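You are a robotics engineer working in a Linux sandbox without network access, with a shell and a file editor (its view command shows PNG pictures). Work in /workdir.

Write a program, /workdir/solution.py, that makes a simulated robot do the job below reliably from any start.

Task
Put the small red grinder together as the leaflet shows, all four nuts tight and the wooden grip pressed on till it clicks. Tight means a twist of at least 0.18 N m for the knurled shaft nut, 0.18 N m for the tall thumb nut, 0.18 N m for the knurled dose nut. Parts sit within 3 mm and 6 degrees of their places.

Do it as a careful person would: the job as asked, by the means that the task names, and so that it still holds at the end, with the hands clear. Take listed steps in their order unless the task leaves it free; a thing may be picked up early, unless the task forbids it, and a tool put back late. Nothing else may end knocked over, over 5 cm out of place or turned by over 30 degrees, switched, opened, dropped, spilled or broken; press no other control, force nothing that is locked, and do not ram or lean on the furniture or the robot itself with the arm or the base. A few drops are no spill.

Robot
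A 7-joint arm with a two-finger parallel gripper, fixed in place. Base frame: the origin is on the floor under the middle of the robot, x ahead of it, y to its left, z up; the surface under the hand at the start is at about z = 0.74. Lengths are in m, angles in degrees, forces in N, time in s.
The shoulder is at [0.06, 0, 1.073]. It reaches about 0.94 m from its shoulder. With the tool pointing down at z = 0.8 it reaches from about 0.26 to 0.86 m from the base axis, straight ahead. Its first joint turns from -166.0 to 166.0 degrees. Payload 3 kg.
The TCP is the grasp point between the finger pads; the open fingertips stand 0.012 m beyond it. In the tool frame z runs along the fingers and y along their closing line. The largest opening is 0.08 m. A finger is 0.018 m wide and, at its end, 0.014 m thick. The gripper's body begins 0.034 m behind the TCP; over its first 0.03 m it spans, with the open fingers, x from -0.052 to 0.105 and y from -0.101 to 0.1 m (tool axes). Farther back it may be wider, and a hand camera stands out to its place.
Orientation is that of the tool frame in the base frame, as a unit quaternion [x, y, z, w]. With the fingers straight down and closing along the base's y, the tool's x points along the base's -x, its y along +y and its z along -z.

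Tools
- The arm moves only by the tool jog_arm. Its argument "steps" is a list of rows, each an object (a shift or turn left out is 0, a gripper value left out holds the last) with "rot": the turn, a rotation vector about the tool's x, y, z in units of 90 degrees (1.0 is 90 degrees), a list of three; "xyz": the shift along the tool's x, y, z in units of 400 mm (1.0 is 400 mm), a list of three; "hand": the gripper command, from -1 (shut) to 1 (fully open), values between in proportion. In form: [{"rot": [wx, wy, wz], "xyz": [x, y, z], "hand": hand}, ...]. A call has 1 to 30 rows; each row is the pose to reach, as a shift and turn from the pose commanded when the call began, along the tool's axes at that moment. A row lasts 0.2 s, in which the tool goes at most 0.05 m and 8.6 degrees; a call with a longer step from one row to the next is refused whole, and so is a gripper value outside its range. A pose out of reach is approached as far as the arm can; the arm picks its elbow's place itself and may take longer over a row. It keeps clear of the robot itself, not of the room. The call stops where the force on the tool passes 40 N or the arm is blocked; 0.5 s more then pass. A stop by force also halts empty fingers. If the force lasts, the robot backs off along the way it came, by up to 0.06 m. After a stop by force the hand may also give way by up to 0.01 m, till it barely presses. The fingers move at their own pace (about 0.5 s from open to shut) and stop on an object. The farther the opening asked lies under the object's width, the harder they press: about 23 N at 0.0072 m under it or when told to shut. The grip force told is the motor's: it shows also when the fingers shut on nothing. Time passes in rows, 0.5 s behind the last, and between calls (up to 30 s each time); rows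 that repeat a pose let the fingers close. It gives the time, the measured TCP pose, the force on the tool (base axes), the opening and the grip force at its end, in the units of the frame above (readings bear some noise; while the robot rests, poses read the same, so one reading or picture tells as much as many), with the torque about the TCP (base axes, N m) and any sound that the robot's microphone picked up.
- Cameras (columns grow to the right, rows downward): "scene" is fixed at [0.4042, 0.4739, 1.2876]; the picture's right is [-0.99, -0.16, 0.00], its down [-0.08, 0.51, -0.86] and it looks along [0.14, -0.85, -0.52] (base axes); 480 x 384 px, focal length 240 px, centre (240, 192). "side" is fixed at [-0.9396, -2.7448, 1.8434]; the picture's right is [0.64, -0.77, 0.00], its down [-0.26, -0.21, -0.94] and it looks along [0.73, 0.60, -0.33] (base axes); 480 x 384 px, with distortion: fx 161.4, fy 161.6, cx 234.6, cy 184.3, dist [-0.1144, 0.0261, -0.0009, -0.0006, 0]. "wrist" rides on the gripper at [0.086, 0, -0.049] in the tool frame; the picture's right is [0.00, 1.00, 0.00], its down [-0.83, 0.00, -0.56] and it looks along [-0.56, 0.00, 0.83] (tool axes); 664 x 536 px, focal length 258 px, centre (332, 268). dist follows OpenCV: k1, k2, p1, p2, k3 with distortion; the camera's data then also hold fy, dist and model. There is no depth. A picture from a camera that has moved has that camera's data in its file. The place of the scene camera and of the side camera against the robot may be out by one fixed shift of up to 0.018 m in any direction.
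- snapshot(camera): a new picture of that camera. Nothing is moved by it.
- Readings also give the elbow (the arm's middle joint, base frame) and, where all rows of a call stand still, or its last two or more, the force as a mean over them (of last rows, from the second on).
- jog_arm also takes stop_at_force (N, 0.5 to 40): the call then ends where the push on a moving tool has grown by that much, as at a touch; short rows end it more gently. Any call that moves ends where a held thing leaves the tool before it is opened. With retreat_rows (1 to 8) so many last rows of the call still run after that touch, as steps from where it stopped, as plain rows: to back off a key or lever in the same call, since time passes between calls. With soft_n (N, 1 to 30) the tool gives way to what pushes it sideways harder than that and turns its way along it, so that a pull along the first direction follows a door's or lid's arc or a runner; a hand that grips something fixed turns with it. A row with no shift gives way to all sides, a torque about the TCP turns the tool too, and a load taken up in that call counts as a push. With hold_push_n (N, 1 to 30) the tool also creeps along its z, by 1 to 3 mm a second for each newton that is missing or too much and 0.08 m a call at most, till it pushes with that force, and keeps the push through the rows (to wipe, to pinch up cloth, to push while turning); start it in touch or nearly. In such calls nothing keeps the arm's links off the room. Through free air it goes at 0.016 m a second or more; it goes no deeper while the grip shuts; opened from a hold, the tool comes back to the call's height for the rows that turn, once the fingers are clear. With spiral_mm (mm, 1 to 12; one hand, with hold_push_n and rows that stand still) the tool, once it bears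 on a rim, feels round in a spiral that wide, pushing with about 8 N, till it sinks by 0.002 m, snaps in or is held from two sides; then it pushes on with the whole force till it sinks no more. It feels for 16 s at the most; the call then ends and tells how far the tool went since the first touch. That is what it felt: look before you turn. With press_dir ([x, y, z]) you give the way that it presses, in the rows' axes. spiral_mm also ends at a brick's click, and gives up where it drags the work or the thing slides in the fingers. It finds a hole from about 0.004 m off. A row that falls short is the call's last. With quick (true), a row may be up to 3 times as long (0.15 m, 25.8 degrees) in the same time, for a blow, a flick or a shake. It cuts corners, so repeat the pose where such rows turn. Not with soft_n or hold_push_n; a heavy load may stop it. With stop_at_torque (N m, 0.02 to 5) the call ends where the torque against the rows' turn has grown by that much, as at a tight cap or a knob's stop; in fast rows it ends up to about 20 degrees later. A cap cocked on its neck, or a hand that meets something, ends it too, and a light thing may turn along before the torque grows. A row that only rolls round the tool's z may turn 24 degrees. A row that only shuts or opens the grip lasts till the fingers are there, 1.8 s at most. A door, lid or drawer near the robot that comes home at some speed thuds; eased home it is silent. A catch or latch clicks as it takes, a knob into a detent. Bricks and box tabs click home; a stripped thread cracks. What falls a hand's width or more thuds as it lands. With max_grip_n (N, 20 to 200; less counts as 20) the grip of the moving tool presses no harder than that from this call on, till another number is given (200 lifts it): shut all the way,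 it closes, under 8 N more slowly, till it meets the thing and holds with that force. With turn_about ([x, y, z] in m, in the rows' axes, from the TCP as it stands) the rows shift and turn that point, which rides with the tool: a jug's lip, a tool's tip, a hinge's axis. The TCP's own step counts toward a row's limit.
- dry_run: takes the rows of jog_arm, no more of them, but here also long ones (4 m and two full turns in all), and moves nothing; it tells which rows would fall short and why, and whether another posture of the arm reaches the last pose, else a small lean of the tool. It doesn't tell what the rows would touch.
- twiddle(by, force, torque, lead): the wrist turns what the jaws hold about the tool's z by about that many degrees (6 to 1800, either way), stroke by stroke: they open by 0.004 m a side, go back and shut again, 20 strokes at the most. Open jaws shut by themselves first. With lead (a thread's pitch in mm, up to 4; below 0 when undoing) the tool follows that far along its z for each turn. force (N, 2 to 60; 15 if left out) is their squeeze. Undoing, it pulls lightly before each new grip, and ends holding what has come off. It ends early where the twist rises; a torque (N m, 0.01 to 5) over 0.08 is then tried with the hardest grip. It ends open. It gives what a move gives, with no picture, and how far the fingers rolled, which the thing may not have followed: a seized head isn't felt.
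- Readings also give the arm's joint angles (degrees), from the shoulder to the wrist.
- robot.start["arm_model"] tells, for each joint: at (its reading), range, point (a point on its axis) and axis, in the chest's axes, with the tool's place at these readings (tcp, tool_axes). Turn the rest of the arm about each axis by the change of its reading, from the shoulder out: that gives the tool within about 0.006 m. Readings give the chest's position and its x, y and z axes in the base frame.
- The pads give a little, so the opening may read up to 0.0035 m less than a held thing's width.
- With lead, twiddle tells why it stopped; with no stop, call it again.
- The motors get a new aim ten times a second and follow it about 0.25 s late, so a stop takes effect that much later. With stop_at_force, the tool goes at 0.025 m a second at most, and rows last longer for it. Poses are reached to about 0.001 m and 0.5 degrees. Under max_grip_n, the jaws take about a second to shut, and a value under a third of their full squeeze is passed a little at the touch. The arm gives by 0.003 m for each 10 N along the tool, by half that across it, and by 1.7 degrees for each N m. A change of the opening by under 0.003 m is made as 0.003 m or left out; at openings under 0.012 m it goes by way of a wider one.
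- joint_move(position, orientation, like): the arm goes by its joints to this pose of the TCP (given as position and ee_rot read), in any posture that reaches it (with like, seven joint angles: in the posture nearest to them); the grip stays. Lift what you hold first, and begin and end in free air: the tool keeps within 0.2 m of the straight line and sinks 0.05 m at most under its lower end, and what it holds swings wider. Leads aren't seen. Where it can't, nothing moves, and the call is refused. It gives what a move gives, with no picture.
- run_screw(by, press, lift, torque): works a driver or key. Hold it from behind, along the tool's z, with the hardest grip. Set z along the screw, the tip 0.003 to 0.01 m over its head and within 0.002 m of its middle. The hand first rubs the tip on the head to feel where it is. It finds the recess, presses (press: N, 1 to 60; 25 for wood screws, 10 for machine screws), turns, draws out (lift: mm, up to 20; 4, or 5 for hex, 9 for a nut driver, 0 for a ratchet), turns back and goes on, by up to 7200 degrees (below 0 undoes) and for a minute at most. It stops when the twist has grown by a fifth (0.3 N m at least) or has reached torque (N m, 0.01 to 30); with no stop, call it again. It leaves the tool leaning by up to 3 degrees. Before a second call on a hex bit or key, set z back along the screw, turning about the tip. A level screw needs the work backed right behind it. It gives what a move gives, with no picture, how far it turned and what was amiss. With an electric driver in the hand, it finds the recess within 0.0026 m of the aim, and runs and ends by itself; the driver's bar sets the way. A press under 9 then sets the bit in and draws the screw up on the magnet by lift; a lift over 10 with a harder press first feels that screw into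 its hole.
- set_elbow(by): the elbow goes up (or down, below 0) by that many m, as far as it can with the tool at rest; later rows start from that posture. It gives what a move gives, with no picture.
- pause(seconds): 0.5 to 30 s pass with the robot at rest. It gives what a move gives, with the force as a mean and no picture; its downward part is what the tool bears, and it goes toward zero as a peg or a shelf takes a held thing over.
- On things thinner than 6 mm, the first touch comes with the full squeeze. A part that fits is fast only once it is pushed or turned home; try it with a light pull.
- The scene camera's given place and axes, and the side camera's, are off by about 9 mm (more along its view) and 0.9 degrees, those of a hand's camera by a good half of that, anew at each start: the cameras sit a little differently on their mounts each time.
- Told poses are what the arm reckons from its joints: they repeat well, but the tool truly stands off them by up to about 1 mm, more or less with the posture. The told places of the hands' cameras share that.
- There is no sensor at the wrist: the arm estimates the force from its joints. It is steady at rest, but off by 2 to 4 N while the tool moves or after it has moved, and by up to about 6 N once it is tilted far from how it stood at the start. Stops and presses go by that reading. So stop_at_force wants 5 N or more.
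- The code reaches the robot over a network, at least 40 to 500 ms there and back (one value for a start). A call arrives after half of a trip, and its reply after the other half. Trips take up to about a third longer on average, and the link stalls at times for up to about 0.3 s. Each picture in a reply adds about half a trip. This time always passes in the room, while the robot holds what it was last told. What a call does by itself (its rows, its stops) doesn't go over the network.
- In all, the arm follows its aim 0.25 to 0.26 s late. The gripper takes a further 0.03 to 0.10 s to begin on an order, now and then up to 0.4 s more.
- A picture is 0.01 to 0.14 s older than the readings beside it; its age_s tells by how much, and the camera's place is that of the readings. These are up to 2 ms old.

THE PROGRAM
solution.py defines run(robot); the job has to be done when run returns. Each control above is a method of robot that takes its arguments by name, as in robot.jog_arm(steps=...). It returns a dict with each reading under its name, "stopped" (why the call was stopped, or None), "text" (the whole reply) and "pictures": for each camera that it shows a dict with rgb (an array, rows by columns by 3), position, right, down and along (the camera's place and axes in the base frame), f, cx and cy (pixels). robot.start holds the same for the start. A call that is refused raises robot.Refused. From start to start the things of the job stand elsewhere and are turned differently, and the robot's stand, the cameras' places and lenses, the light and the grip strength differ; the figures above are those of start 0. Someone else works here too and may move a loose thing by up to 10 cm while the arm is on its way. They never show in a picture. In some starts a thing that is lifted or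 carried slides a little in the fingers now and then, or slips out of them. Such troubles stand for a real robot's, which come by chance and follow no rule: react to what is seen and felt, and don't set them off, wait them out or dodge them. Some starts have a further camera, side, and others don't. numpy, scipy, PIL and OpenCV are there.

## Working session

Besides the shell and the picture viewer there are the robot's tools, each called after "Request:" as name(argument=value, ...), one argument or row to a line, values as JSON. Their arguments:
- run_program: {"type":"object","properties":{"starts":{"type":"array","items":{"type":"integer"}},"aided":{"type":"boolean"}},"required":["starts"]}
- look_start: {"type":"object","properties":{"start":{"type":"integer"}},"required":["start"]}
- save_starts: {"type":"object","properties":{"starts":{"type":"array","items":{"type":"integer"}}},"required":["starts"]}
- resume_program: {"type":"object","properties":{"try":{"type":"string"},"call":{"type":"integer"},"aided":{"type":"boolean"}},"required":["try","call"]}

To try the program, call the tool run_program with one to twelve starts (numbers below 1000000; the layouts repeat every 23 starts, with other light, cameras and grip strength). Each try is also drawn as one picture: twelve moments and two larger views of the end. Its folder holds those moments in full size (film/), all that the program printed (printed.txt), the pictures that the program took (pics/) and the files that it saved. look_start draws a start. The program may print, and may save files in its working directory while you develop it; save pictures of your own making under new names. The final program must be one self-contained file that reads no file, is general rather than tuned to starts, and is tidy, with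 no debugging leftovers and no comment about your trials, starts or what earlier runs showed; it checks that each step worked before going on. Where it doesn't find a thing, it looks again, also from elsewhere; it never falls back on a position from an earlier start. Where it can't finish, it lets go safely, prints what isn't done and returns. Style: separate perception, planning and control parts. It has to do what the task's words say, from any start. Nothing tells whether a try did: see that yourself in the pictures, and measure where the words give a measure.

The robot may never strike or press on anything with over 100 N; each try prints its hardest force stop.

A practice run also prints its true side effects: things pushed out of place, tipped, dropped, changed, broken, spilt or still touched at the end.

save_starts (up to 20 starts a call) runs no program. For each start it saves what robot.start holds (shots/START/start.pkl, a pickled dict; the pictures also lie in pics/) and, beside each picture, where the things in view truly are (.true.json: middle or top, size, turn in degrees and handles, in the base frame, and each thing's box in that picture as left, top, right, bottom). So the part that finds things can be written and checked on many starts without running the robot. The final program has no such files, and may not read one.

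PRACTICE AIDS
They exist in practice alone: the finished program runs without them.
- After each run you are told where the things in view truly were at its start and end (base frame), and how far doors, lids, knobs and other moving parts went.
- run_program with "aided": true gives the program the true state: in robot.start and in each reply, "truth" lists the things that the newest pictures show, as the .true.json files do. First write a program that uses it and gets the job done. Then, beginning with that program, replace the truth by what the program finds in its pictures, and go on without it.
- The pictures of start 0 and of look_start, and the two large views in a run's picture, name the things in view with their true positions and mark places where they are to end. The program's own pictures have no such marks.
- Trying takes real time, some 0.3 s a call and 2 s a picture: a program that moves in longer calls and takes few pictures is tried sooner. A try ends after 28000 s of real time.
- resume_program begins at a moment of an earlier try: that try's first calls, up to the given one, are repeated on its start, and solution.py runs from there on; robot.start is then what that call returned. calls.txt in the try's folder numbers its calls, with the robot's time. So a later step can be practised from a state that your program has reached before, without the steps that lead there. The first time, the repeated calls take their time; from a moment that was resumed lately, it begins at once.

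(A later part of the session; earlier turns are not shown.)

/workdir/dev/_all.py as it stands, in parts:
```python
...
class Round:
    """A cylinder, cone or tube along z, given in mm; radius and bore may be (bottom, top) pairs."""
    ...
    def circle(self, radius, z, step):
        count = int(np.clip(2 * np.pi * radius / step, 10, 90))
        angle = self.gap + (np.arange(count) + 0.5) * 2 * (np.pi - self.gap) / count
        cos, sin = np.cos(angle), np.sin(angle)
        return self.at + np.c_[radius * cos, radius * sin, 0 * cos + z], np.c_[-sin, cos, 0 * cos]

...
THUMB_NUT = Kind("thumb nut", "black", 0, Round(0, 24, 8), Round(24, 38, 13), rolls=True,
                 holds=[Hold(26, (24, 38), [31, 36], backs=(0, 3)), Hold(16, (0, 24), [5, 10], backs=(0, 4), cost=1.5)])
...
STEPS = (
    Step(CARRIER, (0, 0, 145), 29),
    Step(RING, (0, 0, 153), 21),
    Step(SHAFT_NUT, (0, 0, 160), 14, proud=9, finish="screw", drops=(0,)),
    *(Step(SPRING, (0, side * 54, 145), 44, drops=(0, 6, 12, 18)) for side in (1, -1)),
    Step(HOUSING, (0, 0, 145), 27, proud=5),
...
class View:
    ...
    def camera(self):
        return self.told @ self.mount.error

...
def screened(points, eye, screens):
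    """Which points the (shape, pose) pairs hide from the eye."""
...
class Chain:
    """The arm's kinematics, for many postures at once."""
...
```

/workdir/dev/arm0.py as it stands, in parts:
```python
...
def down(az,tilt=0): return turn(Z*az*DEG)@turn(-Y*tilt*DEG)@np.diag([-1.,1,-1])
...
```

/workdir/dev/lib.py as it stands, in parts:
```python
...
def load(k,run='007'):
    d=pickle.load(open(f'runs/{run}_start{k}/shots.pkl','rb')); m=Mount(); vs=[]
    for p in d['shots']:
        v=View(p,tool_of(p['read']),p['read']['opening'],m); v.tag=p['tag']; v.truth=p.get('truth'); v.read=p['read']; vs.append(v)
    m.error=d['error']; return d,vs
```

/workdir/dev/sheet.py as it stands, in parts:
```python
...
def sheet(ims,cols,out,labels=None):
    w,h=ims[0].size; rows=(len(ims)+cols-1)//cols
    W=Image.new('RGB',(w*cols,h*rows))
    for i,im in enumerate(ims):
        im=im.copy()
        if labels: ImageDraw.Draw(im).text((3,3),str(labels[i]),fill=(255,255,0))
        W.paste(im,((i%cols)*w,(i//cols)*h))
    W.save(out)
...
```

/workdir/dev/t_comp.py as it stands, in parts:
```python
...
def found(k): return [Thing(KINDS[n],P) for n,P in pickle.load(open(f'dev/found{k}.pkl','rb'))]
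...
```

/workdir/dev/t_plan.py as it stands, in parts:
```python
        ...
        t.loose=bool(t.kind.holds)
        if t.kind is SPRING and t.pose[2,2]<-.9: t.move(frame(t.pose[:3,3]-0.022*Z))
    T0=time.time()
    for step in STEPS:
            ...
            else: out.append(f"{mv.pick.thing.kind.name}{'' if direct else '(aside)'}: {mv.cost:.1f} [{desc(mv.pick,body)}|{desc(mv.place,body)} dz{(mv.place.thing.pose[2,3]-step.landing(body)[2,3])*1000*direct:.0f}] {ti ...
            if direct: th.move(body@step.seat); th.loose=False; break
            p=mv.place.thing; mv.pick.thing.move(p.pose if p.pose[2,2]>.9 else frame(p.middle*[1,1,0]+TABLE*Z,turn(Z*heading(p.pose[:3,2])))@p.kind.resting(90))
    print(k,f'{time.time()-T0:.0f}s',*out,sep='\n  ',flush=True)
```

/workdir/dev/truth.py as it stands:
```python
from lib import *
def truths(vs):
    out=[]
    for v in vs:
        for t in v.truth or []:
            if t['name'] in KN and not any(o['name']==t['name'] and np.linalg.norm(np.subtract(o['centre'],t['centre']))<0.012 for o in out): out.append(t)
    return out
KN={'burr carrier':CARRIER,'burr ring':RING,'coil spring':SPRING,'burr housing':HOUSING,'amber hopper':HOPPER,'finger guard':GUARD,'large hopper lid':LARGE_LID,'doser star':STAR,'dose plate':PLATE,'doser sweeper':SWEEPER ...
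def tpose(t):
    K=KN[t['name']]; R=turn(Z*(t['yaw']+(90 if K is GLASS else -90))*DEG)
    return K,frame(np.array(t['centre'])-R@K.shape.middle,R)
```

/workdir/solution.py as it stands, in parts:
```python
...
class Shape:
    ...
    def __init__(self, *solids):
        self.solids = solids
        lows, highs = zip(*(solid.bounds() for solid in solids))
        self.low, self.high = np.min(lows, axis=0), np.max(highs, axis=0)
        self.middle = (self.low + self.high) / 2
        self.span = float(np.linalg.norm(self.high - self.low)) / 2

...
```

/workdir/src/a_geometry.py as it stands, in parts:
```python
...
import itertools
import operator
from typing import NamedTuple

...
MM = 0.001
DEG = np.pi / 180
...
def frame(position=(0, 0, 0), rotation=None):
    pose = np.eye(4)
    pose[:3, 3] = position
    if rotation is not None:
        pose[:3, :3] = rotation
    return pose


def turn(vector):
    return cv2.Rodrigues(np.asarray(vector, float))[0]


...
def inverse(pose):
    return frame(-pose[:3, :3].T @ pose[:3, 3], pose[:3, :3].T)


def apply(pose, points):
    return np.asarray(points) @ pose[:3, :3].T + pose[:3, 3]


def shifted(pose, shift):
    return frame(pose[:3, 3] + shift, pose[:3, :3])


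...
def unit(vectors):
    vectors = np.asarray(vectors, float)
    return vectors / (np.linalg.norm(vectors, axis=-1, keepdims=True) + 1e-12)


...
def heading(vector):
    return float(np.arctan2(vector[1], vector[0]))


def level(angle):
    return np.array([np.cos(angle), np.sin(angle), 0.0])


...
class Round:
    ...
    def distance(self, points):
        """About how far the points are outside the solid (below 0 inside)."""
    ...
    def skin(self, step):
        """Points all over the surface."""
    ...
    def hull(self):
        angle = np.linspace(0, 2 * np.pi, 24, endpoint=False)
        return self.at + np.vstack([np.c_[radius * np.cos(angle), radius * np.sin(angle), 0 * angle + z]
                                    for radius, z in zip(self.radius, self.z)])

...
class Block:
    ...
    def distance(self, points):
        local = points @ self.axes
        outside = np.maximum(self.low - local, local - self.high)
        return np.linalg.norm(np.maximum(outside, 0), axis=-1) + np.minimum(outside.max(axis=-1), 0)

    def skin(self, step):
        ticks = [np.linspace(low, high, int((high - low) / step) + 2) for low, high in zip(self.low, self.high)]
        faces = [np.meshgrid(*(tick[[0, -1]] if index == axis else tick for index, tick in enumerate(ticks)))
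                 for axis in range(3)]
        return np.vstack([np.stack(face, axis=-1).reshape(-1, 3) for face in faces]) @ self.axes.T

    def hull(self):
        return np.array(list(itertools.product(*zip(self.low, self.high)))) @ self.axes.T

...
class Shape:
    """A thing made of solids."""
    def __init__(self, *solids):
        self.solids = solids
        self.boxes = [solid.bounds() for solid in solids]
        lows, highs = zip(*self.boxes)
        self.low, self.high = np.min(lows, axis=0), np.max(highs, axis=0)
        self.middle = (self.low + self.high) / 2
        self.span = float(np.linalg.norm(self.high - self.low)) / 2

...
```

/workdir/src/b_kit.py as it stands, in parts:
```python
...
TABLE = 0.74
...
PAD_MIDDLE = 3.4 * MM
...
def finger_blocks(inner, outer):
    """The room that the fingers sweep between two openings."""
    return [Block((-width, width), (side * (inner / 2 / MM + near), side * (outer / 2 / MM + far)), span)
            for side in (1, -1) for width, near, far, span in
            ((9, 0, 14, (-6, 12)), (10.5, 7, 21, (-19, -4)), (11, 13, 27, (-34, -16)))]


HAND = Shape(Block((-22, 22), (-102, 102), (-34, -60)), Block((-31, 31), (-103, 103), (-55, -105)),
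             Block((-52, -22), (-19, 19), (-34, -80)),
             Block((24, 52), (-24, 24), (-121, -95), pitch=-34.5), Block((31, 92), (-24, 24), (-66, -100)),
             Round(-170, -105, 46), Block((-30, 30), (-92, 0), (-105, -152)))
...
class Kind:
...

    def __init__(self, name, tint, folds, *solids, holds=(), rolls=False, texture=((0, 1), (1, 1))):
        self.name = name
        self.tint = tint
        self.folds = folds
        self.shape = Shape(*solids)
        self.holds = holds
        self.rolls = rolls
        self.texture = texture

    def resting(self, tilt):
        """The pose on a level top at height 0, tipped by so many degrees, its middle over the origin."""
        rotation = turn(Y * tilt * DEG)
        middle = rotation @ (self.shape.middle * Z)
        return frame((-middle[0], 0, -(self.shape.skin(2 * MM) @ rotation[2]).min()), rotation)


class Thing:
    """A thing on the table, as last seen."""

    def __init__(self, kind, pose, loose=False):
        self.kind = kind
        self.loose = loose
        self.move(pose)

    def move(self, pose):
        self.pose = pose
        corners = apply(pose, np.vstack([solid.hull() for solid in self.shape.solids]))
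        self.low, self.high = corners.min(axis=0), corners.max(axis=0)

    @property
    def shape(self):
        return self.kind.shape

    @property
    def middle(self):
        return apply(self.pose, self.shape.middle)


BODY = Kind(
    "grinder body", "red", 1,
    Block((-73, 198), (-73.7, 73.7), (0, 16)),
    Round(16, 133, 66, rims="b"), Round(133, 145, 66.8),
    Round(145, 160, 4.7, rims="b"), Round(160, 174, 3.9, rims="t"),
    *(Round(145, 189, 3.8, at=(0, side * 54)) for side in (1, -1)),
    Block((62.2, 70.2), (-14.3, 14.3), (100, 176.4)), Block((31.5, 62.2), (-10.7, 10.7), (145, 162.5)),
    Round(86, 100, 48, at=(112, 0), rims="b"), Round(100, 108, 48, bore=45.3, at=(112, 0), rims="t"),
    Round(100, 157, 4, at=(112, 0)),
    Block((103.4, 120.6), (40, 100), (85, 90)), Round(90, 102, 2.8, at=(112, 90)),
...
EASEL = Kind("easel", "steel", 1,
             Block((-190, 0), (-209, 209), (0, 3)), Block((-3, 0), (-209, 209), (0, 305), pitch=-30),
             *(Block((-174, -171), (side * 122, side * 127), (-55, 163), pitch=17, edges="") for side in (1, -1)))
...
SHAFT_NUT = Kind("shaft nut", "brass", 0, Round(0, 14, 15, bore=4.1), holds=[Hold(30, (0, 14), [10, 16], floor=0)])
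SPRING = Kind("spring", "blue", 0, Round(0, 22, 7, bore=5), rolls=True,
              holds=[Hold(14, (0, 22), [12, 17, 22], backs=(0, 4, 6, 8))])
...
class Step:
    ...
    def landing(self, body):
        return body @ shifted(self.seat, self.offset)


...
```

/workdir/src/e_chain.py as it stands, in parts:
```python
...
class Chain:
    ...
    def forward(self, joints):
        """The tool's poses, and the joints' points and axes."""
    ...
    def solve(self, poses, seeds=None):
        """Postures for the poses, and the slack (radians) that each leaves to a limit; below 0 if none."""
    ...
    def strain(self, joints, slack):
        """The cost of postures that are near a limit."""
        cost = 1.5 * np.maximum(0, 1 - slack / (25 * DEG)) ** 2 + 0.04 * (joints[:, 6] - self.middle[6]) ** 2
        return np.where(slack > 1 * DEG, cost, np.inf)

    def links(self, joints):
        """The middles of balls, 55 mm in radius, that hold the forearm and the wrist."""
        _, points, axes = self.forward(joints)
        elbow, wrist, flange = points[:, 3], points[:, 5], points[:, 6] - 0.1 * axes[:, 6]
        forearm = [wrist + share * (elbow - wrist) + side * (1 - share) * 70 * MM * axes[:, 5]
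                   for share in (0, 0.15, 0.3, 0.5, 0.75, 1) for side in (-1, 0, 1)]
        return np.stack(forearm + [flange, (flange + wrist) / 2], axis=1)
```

```bash
cd /workdir && cat > src/f_plan.py <<'EOF'


def surface(shape, step):
    points = shape.skin(step)
    return np.float32(points[shape.distance(points) > -0.1 * step])


@functools.lru_cache(maxsize=None)
def finger_points(opening):
    return surface(Shape(*finger_blocks(opening, opening)), 4 * MM)


def placed(poses, points):
    """The points as each of the poses places them; x, y and z come first."""
    poses = np.float32(poses).transpose(1, 0, 2)[:3]
    return poses[..., :3] @ np.float32(points.T) + poses[..., 3:]


HAND_POINTS = surface(HAND, 11 * MM)
HAND_CORNERS = np.vstack([solid.hull() for solid in HAND.solids])
# Margins in mm, from the least that will do, and the cost of having none wider.
FINGER_MARGINS = ((1, 3.0), (2, 1.5), (3.5, 0.5), (6, 0.0))
HAND_MARGINS = ((3.5, 3.0), (7, 1.0), (13, 0.0))
LINK_MARGINS = ((55, 3.0), (68, 1.0), (85, 0.0))
PLAYS = ((6.5, 0.0), (4.5, 0.5), (2.8, 1.5))


class Relief:
    """The tops and undersides of things over a square of level cells."""

    def __init__(self, things, middle, reach, cell):
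        self.low = np.float32(middle[:2]) - reach
        self.cell = cell
        self.size = int(2 * reach / cell)
        layers = np.full((2, self.size ** 2), -9, np.float32)
        for thing in things:
            if (np.abs(thing.low + thing.high - 2 * middle) < thing.high - thing.low + 2 * reach)[:2].all():
                points = placed(thing.pose[None], thing.shape.skin(1.3 * cell))[:, 0]
                for layer, sign in zip(layers, (1, -1)):
                    np.maximum.at(layer, self.cells(points), sign * points[2])
        self.layers = layers.reshape(2, self.size, self.size)
        self.layers[:, [0, -1]] = self.layers[:, :, [0, -1]] = -9
        self.grown = {}

    def cells(self, points):
        row, column = (np.clip((points[axis] - self.low[axis]) / self.cell, 0, self.size - 1).astype(np.int32)
                       for axis in (0, 1))
        return row * self.size + column

    def layer(self, index, margin):
        """The tops (0) or the negated undersides (1), grown by a margin in mm."""
        if (index, margin) not in self.grown:
            width = 2 * round(abs(margin) * MM / self.cell) + 1
            disc = cv2.getStructuringElement(cv2.MORPH_ELLIPSE, (width, width))
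            layer = (cv2.dilate if margin > 0 else cv2.erode)(self.layers[index], disc) + np.float32(margin * MM)
            layer[[0, -1]] = layer[:, [0, -1]] = -9
            self.grown[index, margin] = layer.ravel()
        return self.grown[index, margin]

    def crowding(self, points, margins, way=()):
        """The cost, for each set of points, of leaving by the corners of a way and then straight up."""
        costs = np.zeros(points.shape[1])
        stops = [np.zeros(3)] + [start + share * (end - start) for start, end in zip([np.zeros(3), *way], way)
                                 for share in (0.1, 0.25, 0.5, 0.75, 1)]
        for stop in stops:
            moved = points + np.float32(stop).reshape(3, -1, 1)
            cells, here = self.cells(moved), np.full(len(costs), np.inf)
            for margin, cost in margins:
                clear = moved[2] > self.layer(0, margin)[cells]
                if stop is not stops[-1]:
                    clear |= -moved[2] > self.layer(1, margin)[cells]
                here[clear.all(axis=1)] = cost
            costs = np.maximum(costs, here)
        return costs

    def clears(self, points, margin, way=()):
        return self.crowding(points, [(margin, 0.0)], way) == 0


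class Room:
    """What the arm has to keep clear of: things, and a level floor."""

    def __init__(self, things, floor=TABLE):
        self.things = list(things)
        self.floor = floor
        self.reliefs = {}

    def without(self, thing):
        return Room([other for other in self.things if other is not thing], self.floor)

    @functools.cached_property
    def whole(self):
        return Relief(self.things, np.zeros(3), 1.2, 4 * MM)

    def about(self, point):
        key = tuple(np.round(point[:2] / 0.05))
        if key not in self.reliefs:
            self.reliefs[key] = Relief(self.things, np.r_[key, 0] * 0.05, 0.26, MM)
        return self.reliefs[key]

    def heights(self, points):
        return points[2].min(axis=-1) - self.floor


class Grasps:
    """Poses of the tool in a thing's frame. A row holds one grasp and those that the thing's symmetry makes of it."""

    def __init__(self, kind, grasps):
        poses, self.widths, self.costs = map(np.array, zip(*grasps))
        count = kind.folds or 36
        turns = np.array([frame(rotation=turn(Z * 2 * np.pi * index / count)) for index in range(count)])
        self.poses = turns @ poses[:, None]


@functools.lru_cache(maxsize=None)
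def all_grasps(kind):
    """Every pinch across the thing's axis, with the tool leaning any way about the fingers' closing line."""
    leans = np.r_[0:45:5, 45:141 if kind.rolls else 61:7.5] * DEG
    grasps = []
    for hold, lean in itertools.product(kind.holds, np.r_[leans, -leans[1:]]):
        rotation = turn(Y * lean) @ np.diag([-1.0, 1, -1])
        lowest = hold.floor + 1.8 * MM + 8.6 * MM * np.cos(lean) + 9 * MM * abs(np.sin(lean))
        yaws = np.arange(0, 360 / kind.folds, 360 / hold.turns) * DEG if kind.folds else [0.0]
        for (rank, height), place, back in itertools.product(
                enumerate(np.unique(np.maximum(hold.heights, lowest))), hold.places, hold.backs if lean else [0]):
            pose = frame(np.r_[place, height] + back * np.sign(lean) * X - PAD_MIDDLE * rotation[:, 2], rotation)
            line = apply(inverse(pose), np.r_[place, 0] + np.linspace(*hold.span, 100)[:, None] * Z)
            contact = np.mean(np.abs(line[:, ::2] - [0, PAD_MIDDLE]).max(axis=1) < 8.5 * MM) * np.ptp(hold.span)
            cost = hold.cost + 0.4 * rank + back / (6 * MM) + 2 * max(0.0, 1 - contact / (9 * MM))
            for yaw in yaws if contact > 4 * MM else ():
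                turned = frame(rotation=turn(Z * yaw)) @ pose
                if kind.shape.distance(apply(turned, finger_points(hold.width + 2 * MM))).min() > 0.2 * MM:
                    grasps.append((turned, hold.width, cost))
    return Grasps(kind, grasps)


class Access(NamedTuple):
    """How the hand gets at a thing: its way out when open, and its way out when it holds the thing."""
    cost: float
    thing: Thing
    grasp: np.ndarray
    joints: np.ndarray
    width: float
    opening: float
    open_way: tuple
    held_way: tuple


class Site:
    """The ways to get at a thing at one pose among others, worked out as they are asked for.

    For a place where the thing is to be put, held_way says how it gets there.
    """

    def __init__(self, chain, others, thing, grasps, held_way=None, cost=0.0):
        self.chain = chain
        self.others = others
        self.thing = thing
        self.grasps = grasps
        self.held_way = held_way
        self.tools = thing.pose @ grasps.poses
        lean = np.arccos(np.clip(-self.tools[..., 2, 2], -1, 1))
        lowest = self.tools[..., 2, 3] + (self.tools[..., 2, :3] @ HAND_CORNERS.T).min(axis=-1) - others.floor
        self.costs = np.where(lean < 75 * DEG, cost + (lean / (30 * DEG)) ** 2, np.inf)
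        self.costs += np.where(lowest > 3.5 * MM, np.maximum(0, 1 - lowest / (10 * MM)), np.inf)
        self.accesses = {}

    @functools.cached_property
    def own(self):
        return Relief([self.thing], self.thing.middle, self.thing.shape.span + 20 * MM, MM)

    @functools.cached_property
    def lifts(self):
        """The ways by which the thing itself can leave its place, and their costs."""
        if self.held_way is not None:
            return [(self.held_way, 0.0)]
        points = placed(self.thing.pose[None], self.thing.shape.skin(2 * MM))
        near, rise = self.others.about(self.thing.middle), 4 * MM * Z
        ways = [((), 0.0)] + [((rise, rise + 45 * MM * level(angle)), 1.5) for angle in np.arange(0, 360, 30) * DEG]
        return [(way, cost) for way, cost in ways if near.clears(points, -1.5, way)[0]]

    def best(self, rows):
        """For each row of grasps, the cheapest access or None."""
        fresh = [row for row in rows if row not in self.accesses]
        self.accesses.update(dict.fromkeys(fresh))
        for width in np.unique(self.grasps.widths[fresh]):
            wanted = np.isin(np.arange(len(self.costs)), fresh) & (self.grasps.widths == width)
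            chosen = np.argwhere(np.isfinite(self.costs) & wanted[:, None])
            for (row, _), access in zip(chosen, self.assess(tuple(chosen.T), width) if len(chosen) else ()):
                if access.cost < (self.accesses[row].cost if self.accesses[row] else np.inf):
                    self.accesses[row] = access
        return [self.accesses[row] for row in rows]

    def assess(self, chosen, width):
        tools, near = self.tools[chosen], self.others.about(self.thing.middle)
        hand, shut = placed(tools, HAND_POINTS), placed(tools, finger_points(width))
        costs, openings, backed = np.full(len(tools), np.inf), np.zeros(len(tools)), np.zeros(len(tools), bool)
        back = -60 * MM * tools[:, :3, 2]
        for slanting in (False, True):
            rest = np.flatnonzero((costs > 2) & (tools[:, 2, 2] > -0.98) if slanting else costs > 0)
            way = (back[rest].T,) if slanting else ()
            extra = slanting + near.crowding(hand[:, rest], HAND_MARGINS, way)
            extra[~self.own.clears(hand[:, rest], HAND_MARGINS[0][0], way)] = np.inf
            for play, cost in PLAYS:
                opening = max(width + 2 * play * MM, 13 * MM)
                live = extra + cost < costs[rest]
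                index, live_way = rest[live], tuple(corner[:, live] for corner in way)
                fingers = placed(tools[index], finger_points(opening))
                total = extra[live] + cost + near.crowding(fingers, FINGER_MARGINS, live_way)
                better = (total < costs[index]) & self.own.clears(fingers, 1, live_way) & (self.others.heights(fingers) > MM)
                costs[index[better]], openings[index[better]], backed[index[better]] = total[better], opening, slanting
        lift = np.full(len(tools), -1)
        for number, (way, cost) in enumerate(self.lifts):
            rest = np.flatnonzero(np.isfinite(costs) & (lift < 0))
            extra = 0.5 * near.crowding(shut[:, rest], FINGER_MARGINS, way) + cost
            good = np.isfinite(extra) & near.clears(hand[:, rest], HAND_MARGINS[0][0], way)
            costs[rest[good]] += extra[good]
            lift[rest[good]] = number
        costs[lift < 0] = np.inf
        joints, live = np.zeros((len(tools), 7)), lift >= 0
        if live.any():
            joints[live], slack = self.chain.solve(tools[live])
            costs[live] += (self.costs[chosen][live] + self.chain.strain(joints[live], slack)
                            + self.others.whole.crowding(self.chain.links(joints[live]), LINK_MARGINS))
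        return [Access(costs[index], self.thing, grasp, joints[index], width, openings[index],
                       (back[index],) if backed[index] else (), self.lifts[lift[index]][0] if live[index] else ())
                for index, grasp in enumerate(self.grasps.poses[chosen])]


class Transfer(NamedTuple):
    cost: float
    pick: Access
    place: Access


def pair(pick, places, limit=np.inf):
    """The cheapest way to take a thing from its site to one of the places without letting go."""
    costs, best = pick.grasps.costs, None
    for place in places if pick.lifts else ():
        bounds = costs + pick.costs.min(axis=1) + place.costs.min(axis=1)
        order = np.argsort(bounds)
        for rows in np.array_split(order, 1 + pick.costs.size // 150):
            rows = rows[bounds[rows] < limit]
            if not len(rows):
                break
            rows = [row for row, first in zip(rows, pick.best(rows))
                    if first and costs[row] + first.cost + place.costs[row].min() < limit]
            for row, first, last in zip(rows, pick.best(rows), place.best(rows)):
                if last and costs[row] + first.cost + last.cost < limit:
                    best = Transfer(costs[row] + first.cost + last.cost, first, last)
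                    limit = best.cost
    return best


def gaze(target, distance, azimuth, lean):
    """A camera that looks at the target, leaning from straight down toward the azimuth."""
    rotation = turn(Z * azimuth) @ turn(-Y * lean) @ np.array([Y, X, -Z])
    return frame(target - distance * rotation[:, 2], rotation)


class Planner:
    """Chooses grasps, places to look from and ways between them."""

    def __init__(self, chain):
        self.chain = chain

    def seats(self, others, step, body, grasps):
        """The sites at which a step's part may be let go: on its seat or, where that is too tight, just above."""
        return [Site(self.chain, others, Thing(step.kind, shifted(step.landing(body), drop * Z)), grasps,
                     tuple(body[:3, :3] @ corner for corner in step.way), drop / (2.5 * MM)) for drop in step.drops]

    def spare_places(self, others, thing, grasps):
        """Sites on the emptiest spot of the table, with the thing turned every way in which it can rest."""
        relief = others.whole
        free = cv2.distanceTransform(np.uint8(relief.layers[0] < 0), cv2.DIST_L2, 5) * relief.cell
        tall = cv2.distanceTransform(np.uint8(relief.layers[0] < TABLE + 40 * MM), cv2.DIST_L2, 5) * relief.cell
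        feet = [(other.pose[:2, 3] - relief.low) / relief.cell for other in others.things + [thing] if other.kind is not EASEL]
        among = cv2.fillConvexPoly(np.zeros(free.shape, np.uint8), cv2.convexHull(np.int32(feet)[:, ::-1].copy()), 1)
        cells = np.argwhere(among)
        spots = cells * relief.cell + relief.low
        merits = (np.minimum(free[tuple(cells.T)], thing.shape.span + 0.06) + 0.5 * np.minimum(tall[tuple(cells.T)], 0.16)
                  + 0.3 * np.minimum(cv2.distanceTransform(among, cv2.DIST_L2, 5)[tuple(cells.T)] * relief.cell, 0.06)
                  - (np.linalg.norm(spots, axis=1) - 0.55) ** 2 - 0.03 * np.linalg.norm(spots - thing.pose[:2, 3], axis=1))
        spot = np.r_[spots[merits.argmax()], TABLE]
        rests = [(0, 0.0), (90, 0.0), (102, 0.5), (115, 1.5)] if thing.kind.rolls else [(0, 0.0)]
        return [Site(self.chain, others, Thing(thing.kind, frame(spot, turn(Z * yaw * DEG)) @ thing.kind.resting(tilt)),
                     grasps, (), cost)
                for tilt, cost in rests for yaw in (range(0, 360, 45) if tilt or thing.kind.folds else [0])]

    def transfer(self, room, thing, step, body):
        """The next move that brings the thing to the step's seat, and whether it ends there.

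        If it cannot go there at once, it is put down elsewhere to be gripped anew, or a neighbour is put aside.
        """
        others, grasps = room.without(thing), all_grasps(thing.kind)
        pick = Site(self.chain, others, thing, grasps)
        seats = self.seats(others, step, body, grasps)
        direct = pair(pick, seats)
        if direct and direct.cost < 13:
            return direct, True
        detour = self.detour(pick, seats, direct.cost + 3 if direct else np.inf)
        if direct and not detour:
            return direct, True
        return detour or self.clearing(room, thing), False

    def detour(self, pick, seats, limit):
        """The best move to a spare place from which the thing can go on to its seat."""
        best, kind = None, pick.thing.kind
        for place in self.spare_places(pick.others, pick.thing, pick.grasps):
            first = pair(pick, [place], limit)
            if first:
                settled = Thing(kind, kind.settled(place.thing.pose))
                second = pair(Site(self.chain, pick.others, settled, pick.grasps), seats, min(limit - first.cost, 13))
                if second:
                    best, limit = first, 0.85 * (first.cost + second.cost)
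        return best

    def clearing(self, room, thing):
        """A move that takes away the nearest loose thing, if that is near enough to be in the way."""
        points = apply(thing.pose, thing.shape.skin(thing.shape.span / 4))
        gaps = {other: other.shape.distance(apply(inverse(other.pose), points)).min() - 0.5 * (other.high[2] - TABLE)
                for other in room.things if other.loose and other is not thing}
        for other in sorted(gaps, key=gaps.get):
            if gaps[other] < 0.05:
                others, grasps = room.without(other), all_grasps(other.kind)
                move = pair(Site(self.chain, others, other, grasps), self.spare_places(others, other, grasps))
                if move:
                    return move
        return None

    def vantage(self, room, joints, mount, points, distance, earlier=(), leans=(34, 22, 46, 10, 58)):
        """A tool pose and posture from which the camera sees the points, from another side than the earlier views."""
        target = points.mean(axis=0)
        choices = list(itertools.product((1, 1.25, 1.6), range(len(leans)), np.arange(0, 360, 20) * DEG))
        cameras = np.array([gaze(target, scale * distance, azimuth, leans[rank] * DEG) for scale, rank, azimuth in choices])
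        tools = cameras @ inverse(mount.true)
        postures, slack = self.chain.solve(tools)
        moving = placed(tools, np.vstack([HAND_POINTS, finger_points(0.08)]))
        costs = (np.array([3 * (scale - 1) + 0.25 * rank for scale, rank, _ in choices])
                 + self.chain.strain(postures, slack) + 0.2 * np.abs(postures - joints).max(axis=1)
                 + room.whole.crowding(self.chain.links(postures), LINK_MARGINS[1:]))
        costs[~room.whole.clears(moving, 24) | (room.heights(moving) < 20 * MM)] = np.inf
        for view in earlier:
            apart = np.arccos(np.clip(cameras[:, :3, 2] @ unit(target - view.camera[:3, 3]), -1, 1))
            costs += 4 * np.maximum(0, 1 - apart / (45 * DEG))
        screens = [(thing.shape, thing.pose) for thing in room.things if thing.high[2] > points[:, 2].min() + 20 * MM]
        best, limit = None, np.inf
        for index in np.argsort(costs):
            if costs[index] >= limit:
                break
            cost = costs[index] + 6 * screened(points, cameras[index, :3, 3], screens).mean()
            if cost < limit:
                best, limit = (tools[index], postures[index]), cost - 0.2
        return best

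    def route(self, room, start, joints, goal, goal_joints, carried):
        """Legs of tool poses from start to goal: up, across as the joints swing, and down.

        carried are the points of the fingers and of what they hold, in the tool's frame.
        """
        moving = np.vstack([HAND_POINTS, carried])
        for height in np.arange(min(start[2, 3], goal[2, 3]), TABLE + 0.56, 0.025):
            ends = np.array([start, goal])
            ends[:, 2, 3] = np.maximum(ends[:, 2, 3], height)
            (first, last), slack = self.chain.solve(ends, np.array([joints, goal_joints]))
            if slack.min() < 0:
                continue
            postures = np.linspace(first, last, 2 + int(np.abs(last - first).max() / (1.5 * DEG)))
            arc = self.chain.forward(postures)[0]
            points = placed(arc, moving)
            if (room.heights(points).min() > 15 * MM and room.whole.clears(points, 16).all()
                    and room.whole.clears(self.chain.links(postures), 64).all()):
                return [ends[:1], np.vstack([arc[1:-1], ends[1:]]), goal[None]]
        return None
EOF
python3 - <<'EOF'
p='src/e_chain.py'; s=open(p).read()
s=s.replace("return np.stack(forearm + [flange, (flange + wrist) / 2], axis=1)","return np.array(forearm + [flange, (flange + wrist) / 2]).T")
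s=s.replace("that hold the forearm and the wrist.","that hold the forearm and the wrist; x, y and z come first.")
open(p,'w').write(s)
p='src/a_geometry.py'; s=open(p).read()
s=s.replace("import operator\n","")
s=s.replace("""        self.boxes = [solid.bounds() for solid in solids]
        lows, highs = zip(*self.boxes)
""","""        lows, highs = zip(*(solid.bounds() for solid in solids))
""")
open(p,'w').write(s)
p='src/b_kit.py'; s=open(p).read()
s=s.replace('''

class Thing:''','''
    def settled(self, pose):
        """The pose in which it comes to rest on the table when it is let go at the given one."""
        spot = np.r_[apply(pose, self.shape.middle)[:2], TABLE]
        if pose[2, 2] > 0.9:
            return frame(spot, turn(Z * heading(pose[:3, 0]))) @ self.resting(0)
        return frame(spot, turn(Z * heading(pose[:3, 2]))) @ self.resting(90)


class Thing:''')
open(p,'w').write(s)
p='dev/t_plan.py'; s=open(p).read()
s=s.replace("p.pose if p.pose[2,2]>.9 else frame(p.middle*[1,1,0]+TABLE*Z,turn(Z*heading(p.pose[:3,2])))@p.kind.resting(90)","p.kind.settled(p.pose)")
s=s.replace("            if direct: th.move","            if len(sys.argv)==2: print(out[-1],flush=True)\n            if direct: th.move")
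s=s.replace("    print(k,f'{time.time()-T0:.0f}s',*out,sep='\\n  ',flush=True)","    if len(sys.argv)>2: print(k,f'{time.time()-T0:.0f}s',*[o for o in out if 'NONE' in o or 'aside' in o or float(o.split(': ')[1].split()[0])>9],sep='\\n  ',flush=True)")
open('dev/t_plan.py','w').write(s)
EOF
timeout 400 python3 dev/t_plan.py 0
```

```text
Traceback (most recent call last):
  File "/workdir/dev/t_plan.py", line 14, in <module>
    mv,direct=P.transfer(Room(F),th,step,body)
              ~~~~~~~~~~^^^^^^^^^^^^^^^^^^^^^^
  File "/workdir/dev/_all.py", line 1273, in transfer
    direct = pair(pick, seats)
  File "/workdir/dev/_all.py", line 1221, in pair
    rows = [row for row, first in zip(rows, pick.best(rows))
                                            ~~~~~~~~~^^^^^^
  File "/workdir/dev/_all.py", line 1164, in best
    for (row, _), access in zip(chosen, self.assess(tuple(chosen.T), width) if len(chosen) else ()):
                                        ~~~~~~~~~~~^^^^^^^^^^^^^^^^^^^^^^^^
  File "/workdir/dev/_all.py", line 1177, in assess
    extra = slanting + near.crowding(hand[:, rest], HAND_MARGINS, way)
                       ~~~~~~~~~~~~~^^^^^^^^^^^^^^^^^^^^^^^^^^^^^^^^^^
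  File "/workdir/dev/_all.py", line 1038, in crowding
    stops = [np.zeros(3)] + [start + share * (end - start) for start, end in zip([np.zeros(3), *way], way)
                                              ~~~~^~~~~~~
ValueError: operands could not be broadcast together with shapes (3,0) (3,) 
```

```bash
cd /workdir && python3 - <<'EOF'
p='src/f_plan.py'; s=open(p).read()
s=s.replace("moved = points + np.float32(stop).reshape(3, -1, 1)","moved = points + np.float32(np.atleast_2d(stop)).T[..., None]")
s=s.replace("way = (back[rest].T,) if slanting","way = (back[rest],) if slanting").replace("tuple(corner[:, live] for corner in way)","tuple(corner[live] for corner in way)")
open(p,'w').write(s)
EOF
timeout 400 python3 dev/t_plan.py 0
```

```text
burr carrier: 5.1 [c3.0 lean5 o7|c1.0 lean5 o7 dz0] 0s
burr ring: 5.9 [c3.8 lean0 o6|c0.8 lean0 o6 dz0] 1s
shaft nut: 1.9 [c1.5 lean20 o6|c0.4 lean20 o6 dz0] 0s
spring(aside): 4.0 [c1.9 lean10 o4|c0.8 lean10 o7 dz-0] 5s
spring: 7.8 [c1.0 lean30 o7|c5.4 lean60 o7 dz0] 1s
hopper(aside): 0.0 [c0.0 lean1 o7|c0.0 lean0 o7 dz-0] 1s
spring(aside): 8.7 [c6.2 lean15 o3|c0.5 lean15 o7 dz-0] 2s
spring: 7.9 [c1.3 lean30 o7|c5.3 lean60 o7 dz0] 1s
burr housing: 0.0 [c0.0 lean0 o7|c0.0 lean0 o7 dz0] 1s
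thumb nut: 4.1 [c1.0 lean29 o7|c3.1 lean53 o7 dz0] 0s
thumb nut: NONE 1s
doser star: 4.0 [c0.1 lean5 o7|c3.1 lean5 o7 dz0] 1s
dose plate: 1.2 [c0.3 lean15 o7|c0.6 lean15 o7 dz0] 0s
sweeper: 2.9 [c0.6 lean20 o7|c1.3 lean20 o7 dz0] 1s
hopper(aside): 0.0 [c0.0 lean0 o7|c0.0 lean0 o7 dz-0] 1s
dose nut: 1.1 [c1.1 lean0 o7|c0.0 lean0 o7 dz0] 0s
doser glass: 0.6 [c0.0 lean0 o7|c0.6 lean0 o7 dz0] 1s
wooden grip: 3.6 [c1.2 lean31 o7|c2.4 lean45 o7 dz0] 0s
small lid: 0.0 [c0.0 lean0 o7|c0.0 lean0 o7 dz0] 0s
hopper: 0.0 [c0.0 lean0 o7|c0.0 lean0 o7 dz0] 0s
finger guard: 0.0 [c0.0 lean0 o7|c0.0 lean0 o7 dz0] 0s
large lid: 0.9 [c0.5 lean20 o7|c0.4 lean20 o7 dz0] 0s
grounds tray: 4.5 [c1.8 lean40 o7|c2.7 lean40 o7S dz0] 0s
```

```bash
cd /workdir && cat > dev/t.py <<'EOF'
from t_comp import *
k=0
d=pickle.load(open(f'runs/007_start{k}/shots.pkl','rb')); body=d['body']; F=found(k); P=Planner(Chain(d['start']))
for step in STEPS[:7]:
    th=next(t for t in F if t.kind is step.kind and not hasattr(t,'done')); th.done=1; th.move(body@step.seat)
th=next(t for t in F if t.kind is THUMB_NUT and not hasattr(t,'done')); step=STEPS[7]
print(th.middle,apply(inverse(body),th.middle),np.degrees(np.arccos(th.pose[2,2])),th.low[2])
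others=Room(F).without(th); g=all_grasps(THUMB_NUT)
pick=Site(P.chain,others,th,g); seat=P.seats(others,step,body,g)[0]
print(pick.lifts)
rows=list(range(len(g.costs)))
A=pick.best(rows); B=seat.best(rows)
for r,a,b in zip(rows,A,B):
    G=g.poses[r,0]; 
    if a: print(r,'lean',round(np.degrees(np.arctan2(-G[0,2],-G[2,2]))),np.round(apply(G,[0,0,PAD_MIDDLE])*1000),round(g.costs[r],1),round(a.cost,1),b and round(b.cost,1))
print(sorted({round(np.degrees(np.arctan2(-g.poses[r,0][0,2],-g.poses[r,0][2,2]))) for r,b in zip(rows,B) if b}))
EOF
python3 dev/t.py | head -60
```

```text
[ 0.561 -0.184  0.752] [ 0.048 -0.097  0.012] 90.3759053434414 0.7386430009271213
[((), 0.0), ((array([0.   , 0.   , 0.004]), array([0.045, 0.   , 0.004])), 1.5), ((array([0.   , 0.   , 0.004]), array([0.039, 0.022, 0.004])), 1.5), ((array([0.   , 0.   , 0.004]), array([0.023, 0.039, 0.004])), 1.5), ((array([0.   , 0.   , 0.004]), array([0.   , 0.045, 0.004])), 1.5), ((array([0.   , 0.   , 0.004]), array([-0.022,  0.039,  0.004])), 1.5), ((array([0.   , 0.   , 0.004]), array([-0.039,  0.022,  0.004])), 1.5), ((array([0.   , 0.   , 0.004]), array([ 0.023, -0.039,  0.004])), 1.5), ((array([0.   , 0.   , 0.004]), array([ 0.039, -0.023,  0.004])), 1.5)]
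[-68, -60, -53, -45, -40, -35, -30, -25, -20, -15, -10, -5, 0, 5, 10, 15, 20, 25, 30, 35, 40, 45, 53, 60, 68]
```

```bash
cd /workdir && cat > dev/t_map.py <<'EOF'
from t_comp import *
def topmap(F,body,scale=1):
    B=inverse(body); R=Relief([Thing(t.kind,B@t.pose) for t in F],np.zeros(3),0.62,MM*1.0/scale if scale>1 else 1.5*MM)
    h=R.layers[0]; im=cv2.applyColorMap(np.uint8(np.sqrt(np.clip(h,0,.27)/.27)*255),cv2.COLORMAP_TURBO)[...,::-1].copy(); im[h<-1]=(230,230,230)
    n=lambda v:int((v+.62)/R.cell)
    r=apply(B,np.zeros(3)); 
    for rad in (.35,.86): cv2.circle(im,(n(r[1]),n(r[0])),int(rad/R.cell),(120,120,120),1)
    return Image.fromarray(im[n(-.26):n(.3)])
if __name__=='__main__':
    ks=list(map(int,sys.argv[1:])); ims=[topmap(found(k),pickle.load(open(f'runs/007_start{k}/shots.pkl','rb'))['body']) for k in ks]
    sheet(ims,2,'v/a.png',ks)
EOF
python3 dev/t_map.py 0 1 2 3 4 5
```

```text
(no output)
```

View /workdir/v/a.png

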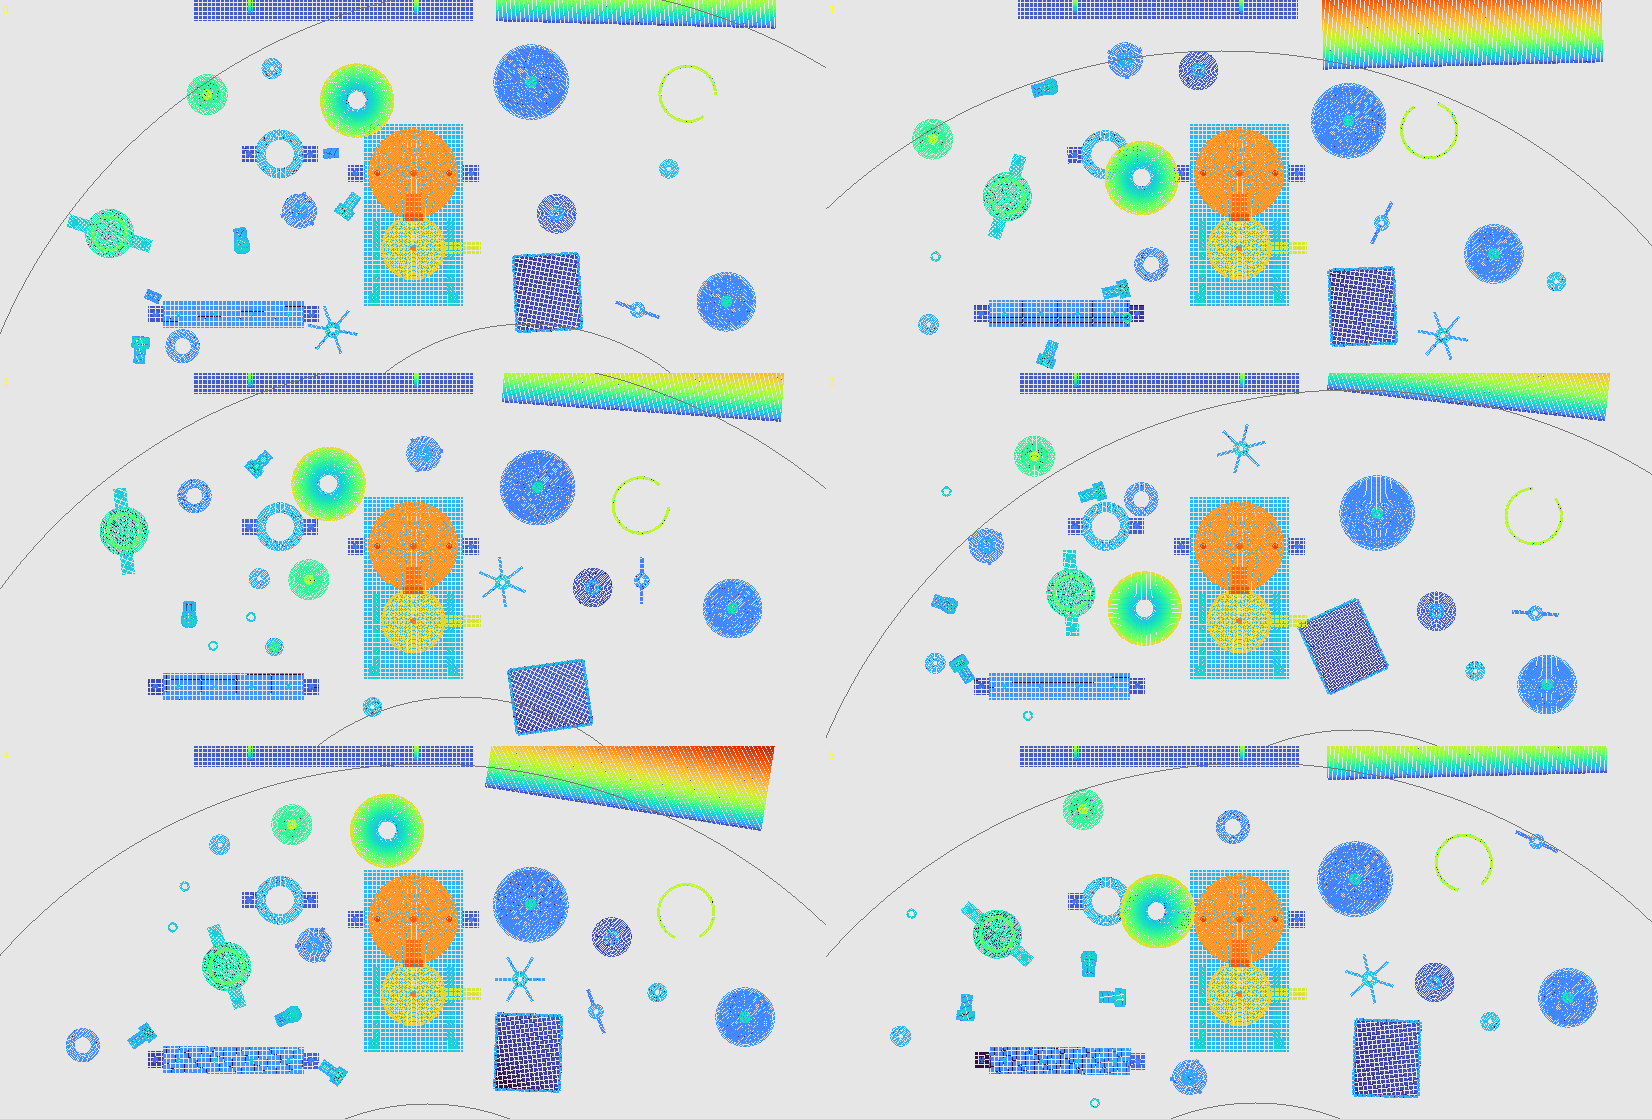

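```bash
cd /workdir && python3 - <<'EOF'
p='src/f_plan.py'; s=open(p).read()
s=s.replace("""        self.layers = layers.reshape(2, self.size, self.size)
        self.layers[:, [0, -1]] = self.layers[:, :, [0, -1]] = -9
""","""        layers = layers.reshape(2, self.size, self.size)
        layers[:, [0, -1]] = layers[:, :, [0, -1]] = -9
        self.layers = [cv2.morphologyEx(layer, cv2.MORPH_CLOSE, np.ones((3, 3))) for layer in layers]
""")
s=s.replace('''class Access(NamedTuple):''','''@functools.lru_cache(maxsize=None)
def slanting_grasps(kind):
    """Pinches of a lying thing by its ends or corners: good enough to shift it, but not to fit it."""
    skin, grasps = kind.shape.skin(MM), []
    skin = skin[np.abs(skin[:, 0]) < 3 * MM]
    for slant, height, lean, back in itertools.product(
            np.arange(-70, 71, 10) * DEG, np.linspace(0.2, 0.8, 5) * kind.shape.high[2],
            np.arange(-40, 41, 10) * DEG, np.array([0, 3.5]) * MM):
        flat = turn(X * slant) @ np.array([-Y, Z, -X]).T
        strip = (skin - height * Z) @ flat
        strip = strip[np.abs(strip[:, 0]) < 9 * MM]
        ends = np.array([strip[side * strip[:, 1] > (side * strip[:, 1]).max() - 0.4 * MM].mean(axis=0) for side in (-1, 1)])
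        width, skew = round(np.ptp(strip[:, 1]) / (2 * MM)) * 2 * MM, np.abs(ends[:, 0]).max()
        if skew < 5.5 * MM:
            pose = frame(height * Z + flat @ [0, ends[:, 1].mean(), -back], flat @ turn(Y * lean)) @ frame(-PAD_MIDDLE * Z)
            if kind.shape.distance(apply(pose, finger_points(width + 4 * MM))).min() > 0.2 * MM:
                grasps.append((pose, width, (skew + back) / (3 * MM)))
    return Grasps(kind, grasps)


class Access(NamedTuple):''')
a=s.index("    def transfer(self"); b=s.index("    def vantage(self")
s=s[:a]+'''    def picks(self, others, thing, grasps):
        return [Site(self.chain, others, version, grasps) for version in thing.versions()]

    def transfer(self, room, thing, step, body):
        """The next move that brings the thing to the step's seat, and whether it ends there.

        If it cannot go there at once, it is put down elsewhere to be gripped anew, or a neighbour is put aside.
        """
        others, grasps = room.without(thing), all_grasps(thing.kind)
        picks, seats = self.picks(others, thing, grasps), self.seats(others, step, body, grasps)
        direct = pair(picks, seats)
        if direct and direct.cost < 11:
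            return direct, True
        cost = direct.cost + 3 if direct else np.inf
        move = self.detour(others, picks, seats, cost) or self.freeing(room, thing, cost)
        return (move, False) if move else (direct, True)

    def detour(self, others, picks, seats, limit):
        """The best move to a spare place from which the thing can go on to its seat."""
        best, thing, grasps = None, picks[0].thing, picks[0].grasps
        for place in self.spare_places(others, thing, grasps):
            first = pair(picks, [place], limit)
            if first:
                settled = Thing(thing.kind, thing.kind.settled(place.thing.pose))
                second = pair(self.picks(others, settled, grasps), seats, min(limit - first.cost, 11))
                if second:
                    best, limit = first, 0.85 * (first.cost + second.cost)
        return best

    def aside(self, room, thing, grasps, limit=np.inf):
        others = room.without(thing)
        return pair(self.picks(others, thing, grasps), self.spare_places(others, thing, grasps), limit)

    def freeing(self, room, thing, limit):
        """A move that makes room about the thing: its loose neighbours go, else it is shifted by any pinch."""
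        points, grasps = apply(thing.pose, thing.shape.skin(thing.shape.span / 4)), all_grasps(thing.kind)
        gaps = {other: other.shape.distance(apply(inverse(other.pose), points)).min() - (other.high[2] - TABLE)
                for other in room.things if other.loose and other is not thing}
        near = [other for other in sorted(gaps, key=gaps.get) if gaps[other] < 0.05]
        for gone in [[other] for other in near] + [near] * (len(near) > 1):
            if self.aside(Room(other for other in room.things if other not in gone), thing, grasps, min(limit - 8, 12)):
                for other in gone:
                    move = self.aside(room, other, all_grasps(other.kind), 12)
                    if move:
                        return move
        return self.aside(room, thing, slanting_grasps(thing.kind)) if thing.lying and limit == np.inf else None

'''+s[b:]
s=s.replace('''def pair(pick, places, limit=np.inf):
    """The cheapest way to take a thing from its site to one of the places without letting go."""
    costs, best = pick.grasps.costs, None
    for place in places if pick.lifts else ():
''','''def pair(picks, places, limit=np.inf):
    """The cheapest way to take a thing from one of the picks to one of the places without letting go."""
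    costs, best = picks[0].grasps.costs, None
    for pick, place in itertools.product(picks, places) if picks[0].lifts else ():
''')
open(p,'w').write(s)
p='src/b_kit.py'; s=open(p).read()
s=s.replace('''        return apply(self.pose, self.shape.middle)

''','''        return apply(self.pose, self.shape.middle)

    @property
    def lying(self):
        return abs(self.pose[2, 2]) < 0.7

    def versions(self):
        """The thing, and if its ends are alike, the same taken the other way up."""
        flipped = self.pose @ frame(self.shape.high[2] * Z, turn(Y * np.pi))
        return [self] + [Thing(self.kind, flipped)] * self.kind.reversible

''',1)
s=s.replace("holds=(), rolls=False, texture=","holds=(), rolls=False, reversible=False, texture=").replace("        self.rolls = rolls\n","        self.rolls = rolls\n        self.reversible = reversible\n")
s=s.replace("Round(0, 22, 7, bore=5), rolls=True,","Round(0, 22, 7, bore=5), rolls=True, reversible=True,")
open(p,'w').write(s)
p='dev/t_plan.py'; s=open(p).read()
s=s.replace("p=mv.place.thing; mv.pick.thing.move(","p=mv.place.thing; min(F,key=lambda t:np.linalg.norm(t.middle-mv.pick.thing.middle)).move(")
s=s.replace("        if t.kind is SPRING and t.pose[2,2]<-.9: t.move(frame(t.pose[:3,3]-0.022*Z))\n","")
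open(p,'w').write(s)
EOF
(timeout 560 python3 dev/t_plan.py 0 1 2 3 4 5 > v/f1.txt 2>&1 & sleep 2; timeout 560 python3 dev/t_plan.py 6 7 8 9 10 11 > v/f2.txt 2>&1; wait); cat v/f1.txt v/f2.txt
```

```text
0
  30s
  spring: 10.8 [c2.4 lean24 o7|c6.4 lean68 o7 dz0] 1s
  hopper(aside): 0.0 [c0.0 lean1 o7|c0.0 lean0 o7 dz-0] 5s
  spring(aside): 8.7 [c6.2 lean15 o3|c0.5 lean15 o7 dz-0] 4s
  thumb nut(aside): 8.8 [c4.6 lean40 o6|c2.8 lean40 o6 dz-0] 3s
  hopper(aside): 0.0 [c0.0 lean0 o7|c0.0 lean0 o7 dz-0] 2s
1
  28s
  hopper(aside): 0.0 [c0.0 lean0 o7|c0.0 lean0 o7 dz-0] 1s
  burr carrier: NONE 1s
  thumb nut(aside): 6.0 [c2.9 lean30 o7|c0.2 lean13 o7 dz-0] 6s
  dose plate: NONE 1s
2
  23s
  thumb nut(aside): 7.6 [c4.3 lean60 o7|c1.9 lean18 o7 dz-0] 4s
3
  35s
  hopper(aside): 0.0 [c0.0 lean0 o7|c0.0 lean0 o7 dz-0] 2s
  burr ring(aside): 7.0 [c5.5 lean25 o6|c0.7 lean25 o6 dz-0] 3s
  thumb nut(aside): 3.2 [c3.2 lean2 o7|c0.0 lean0 o7 dz-0] 8s
  wooden grip: 9.2 [c3.6 lean24 o7|c5.1 lean68 o7 dz0] 1s
4
  18s
  thumb nut: 9.2 [c4.0 lean43 o7|c3.1 lean45 o7 dz0] 1s
5
  25s
  thumb nut(aside): 3.8 [c0.9 lean19 o7|c0.3 lean15 o7 dz-0] 5s
  wooden grip(aside): 2.5 [c0.2 lean10 o7|c0.1 lean8 o7 dz-0] 3s
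6
  30s
  thumb nut(aside): 3.0 [c1.8 lean24 o7|c0.6 lean11 o7 dz-0] 4s
  thumb nut(aside): 7.5 [c4.4 lean60 o7|c1.0 lean20 o7 dz-0] 4s
  thumb nut: 9.4 [c4.3 lean23 o7|c5.1 lean68 o7 dz0] 1s
  large lid: NONE 1s
7
  21s
  hopper: NONE 0s
  finger guard(aside): 9.4 [c5.0 lean60 o7|c4.0 lean60 o7 dz-0] 3s
8
  40s
  hopper(aside): 0.0 [c0.0 lean3 o7|c0.0 lean0 o7 dz-0] 11s
  thumb nut(aside): 0.2 [c0.0 lean4 o7|c0.2 lean0 o7 dz-0] 3s
  hopper(aside): 0.0 [c0.0 lean0 o7|c0.0 lean0 o7 dz-0] 2s
  wooden grip(aside): 1.7 [c0.0 lean2 o7|c0.2 lean8 o7 dz-0] 2s
9
  30s
  thumb nut(aside): 3.1 [c2.6 lean11 o7|c0.1 lean8 o7 dz-0] 4s
  thumb nut: 10.0 [c4.2 lean22 o7|c5.2 lean68 o7 dz0] 1s
  doser star: 10.6 [c6.2 lean10 o7|c3.5 lean10 o7 dz0] 1s
  sweeper(aside): 9.0 [c7.1 lean40 o7|c1.9 lean40 o7 dz-0] 1s
  wooden grip(aside): 2.7 [c1.4 lean20 o7|c1.3 lean8 o7 dz-0] 6s
10
  32s
  hopper(aside): 0.0 [c0.0 lean1 o7|c0.0 lean0 o7 dz-0] 1s
  hopper(aside): 0.0 [c0.0 lean0 o7|c0.0 lean0 o7 dz-0] 3s
  hopper(aside): 0.0 [c0.0 lean0 o7|c0.0 lean0 o7 dz-0] 2s
  hopper(aside): 0.0 [c0.0 lean0 o7|c0.0 lean0 o7 dz-0] 2s
  hopper(aside): 0.0 [c0.0 lean0 o7|c0.0 lean0 o7 dz-0] 2s
11
  13s
  thumb nut(aside): 1.1 [c1.0 lean3 o7|c0.0 lean0 o7 dz-0] 3s
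```

```bash
cd /workdir && python3 dev/t_map.py 6 7 8 9 10 11
```

```text
(no output)
```

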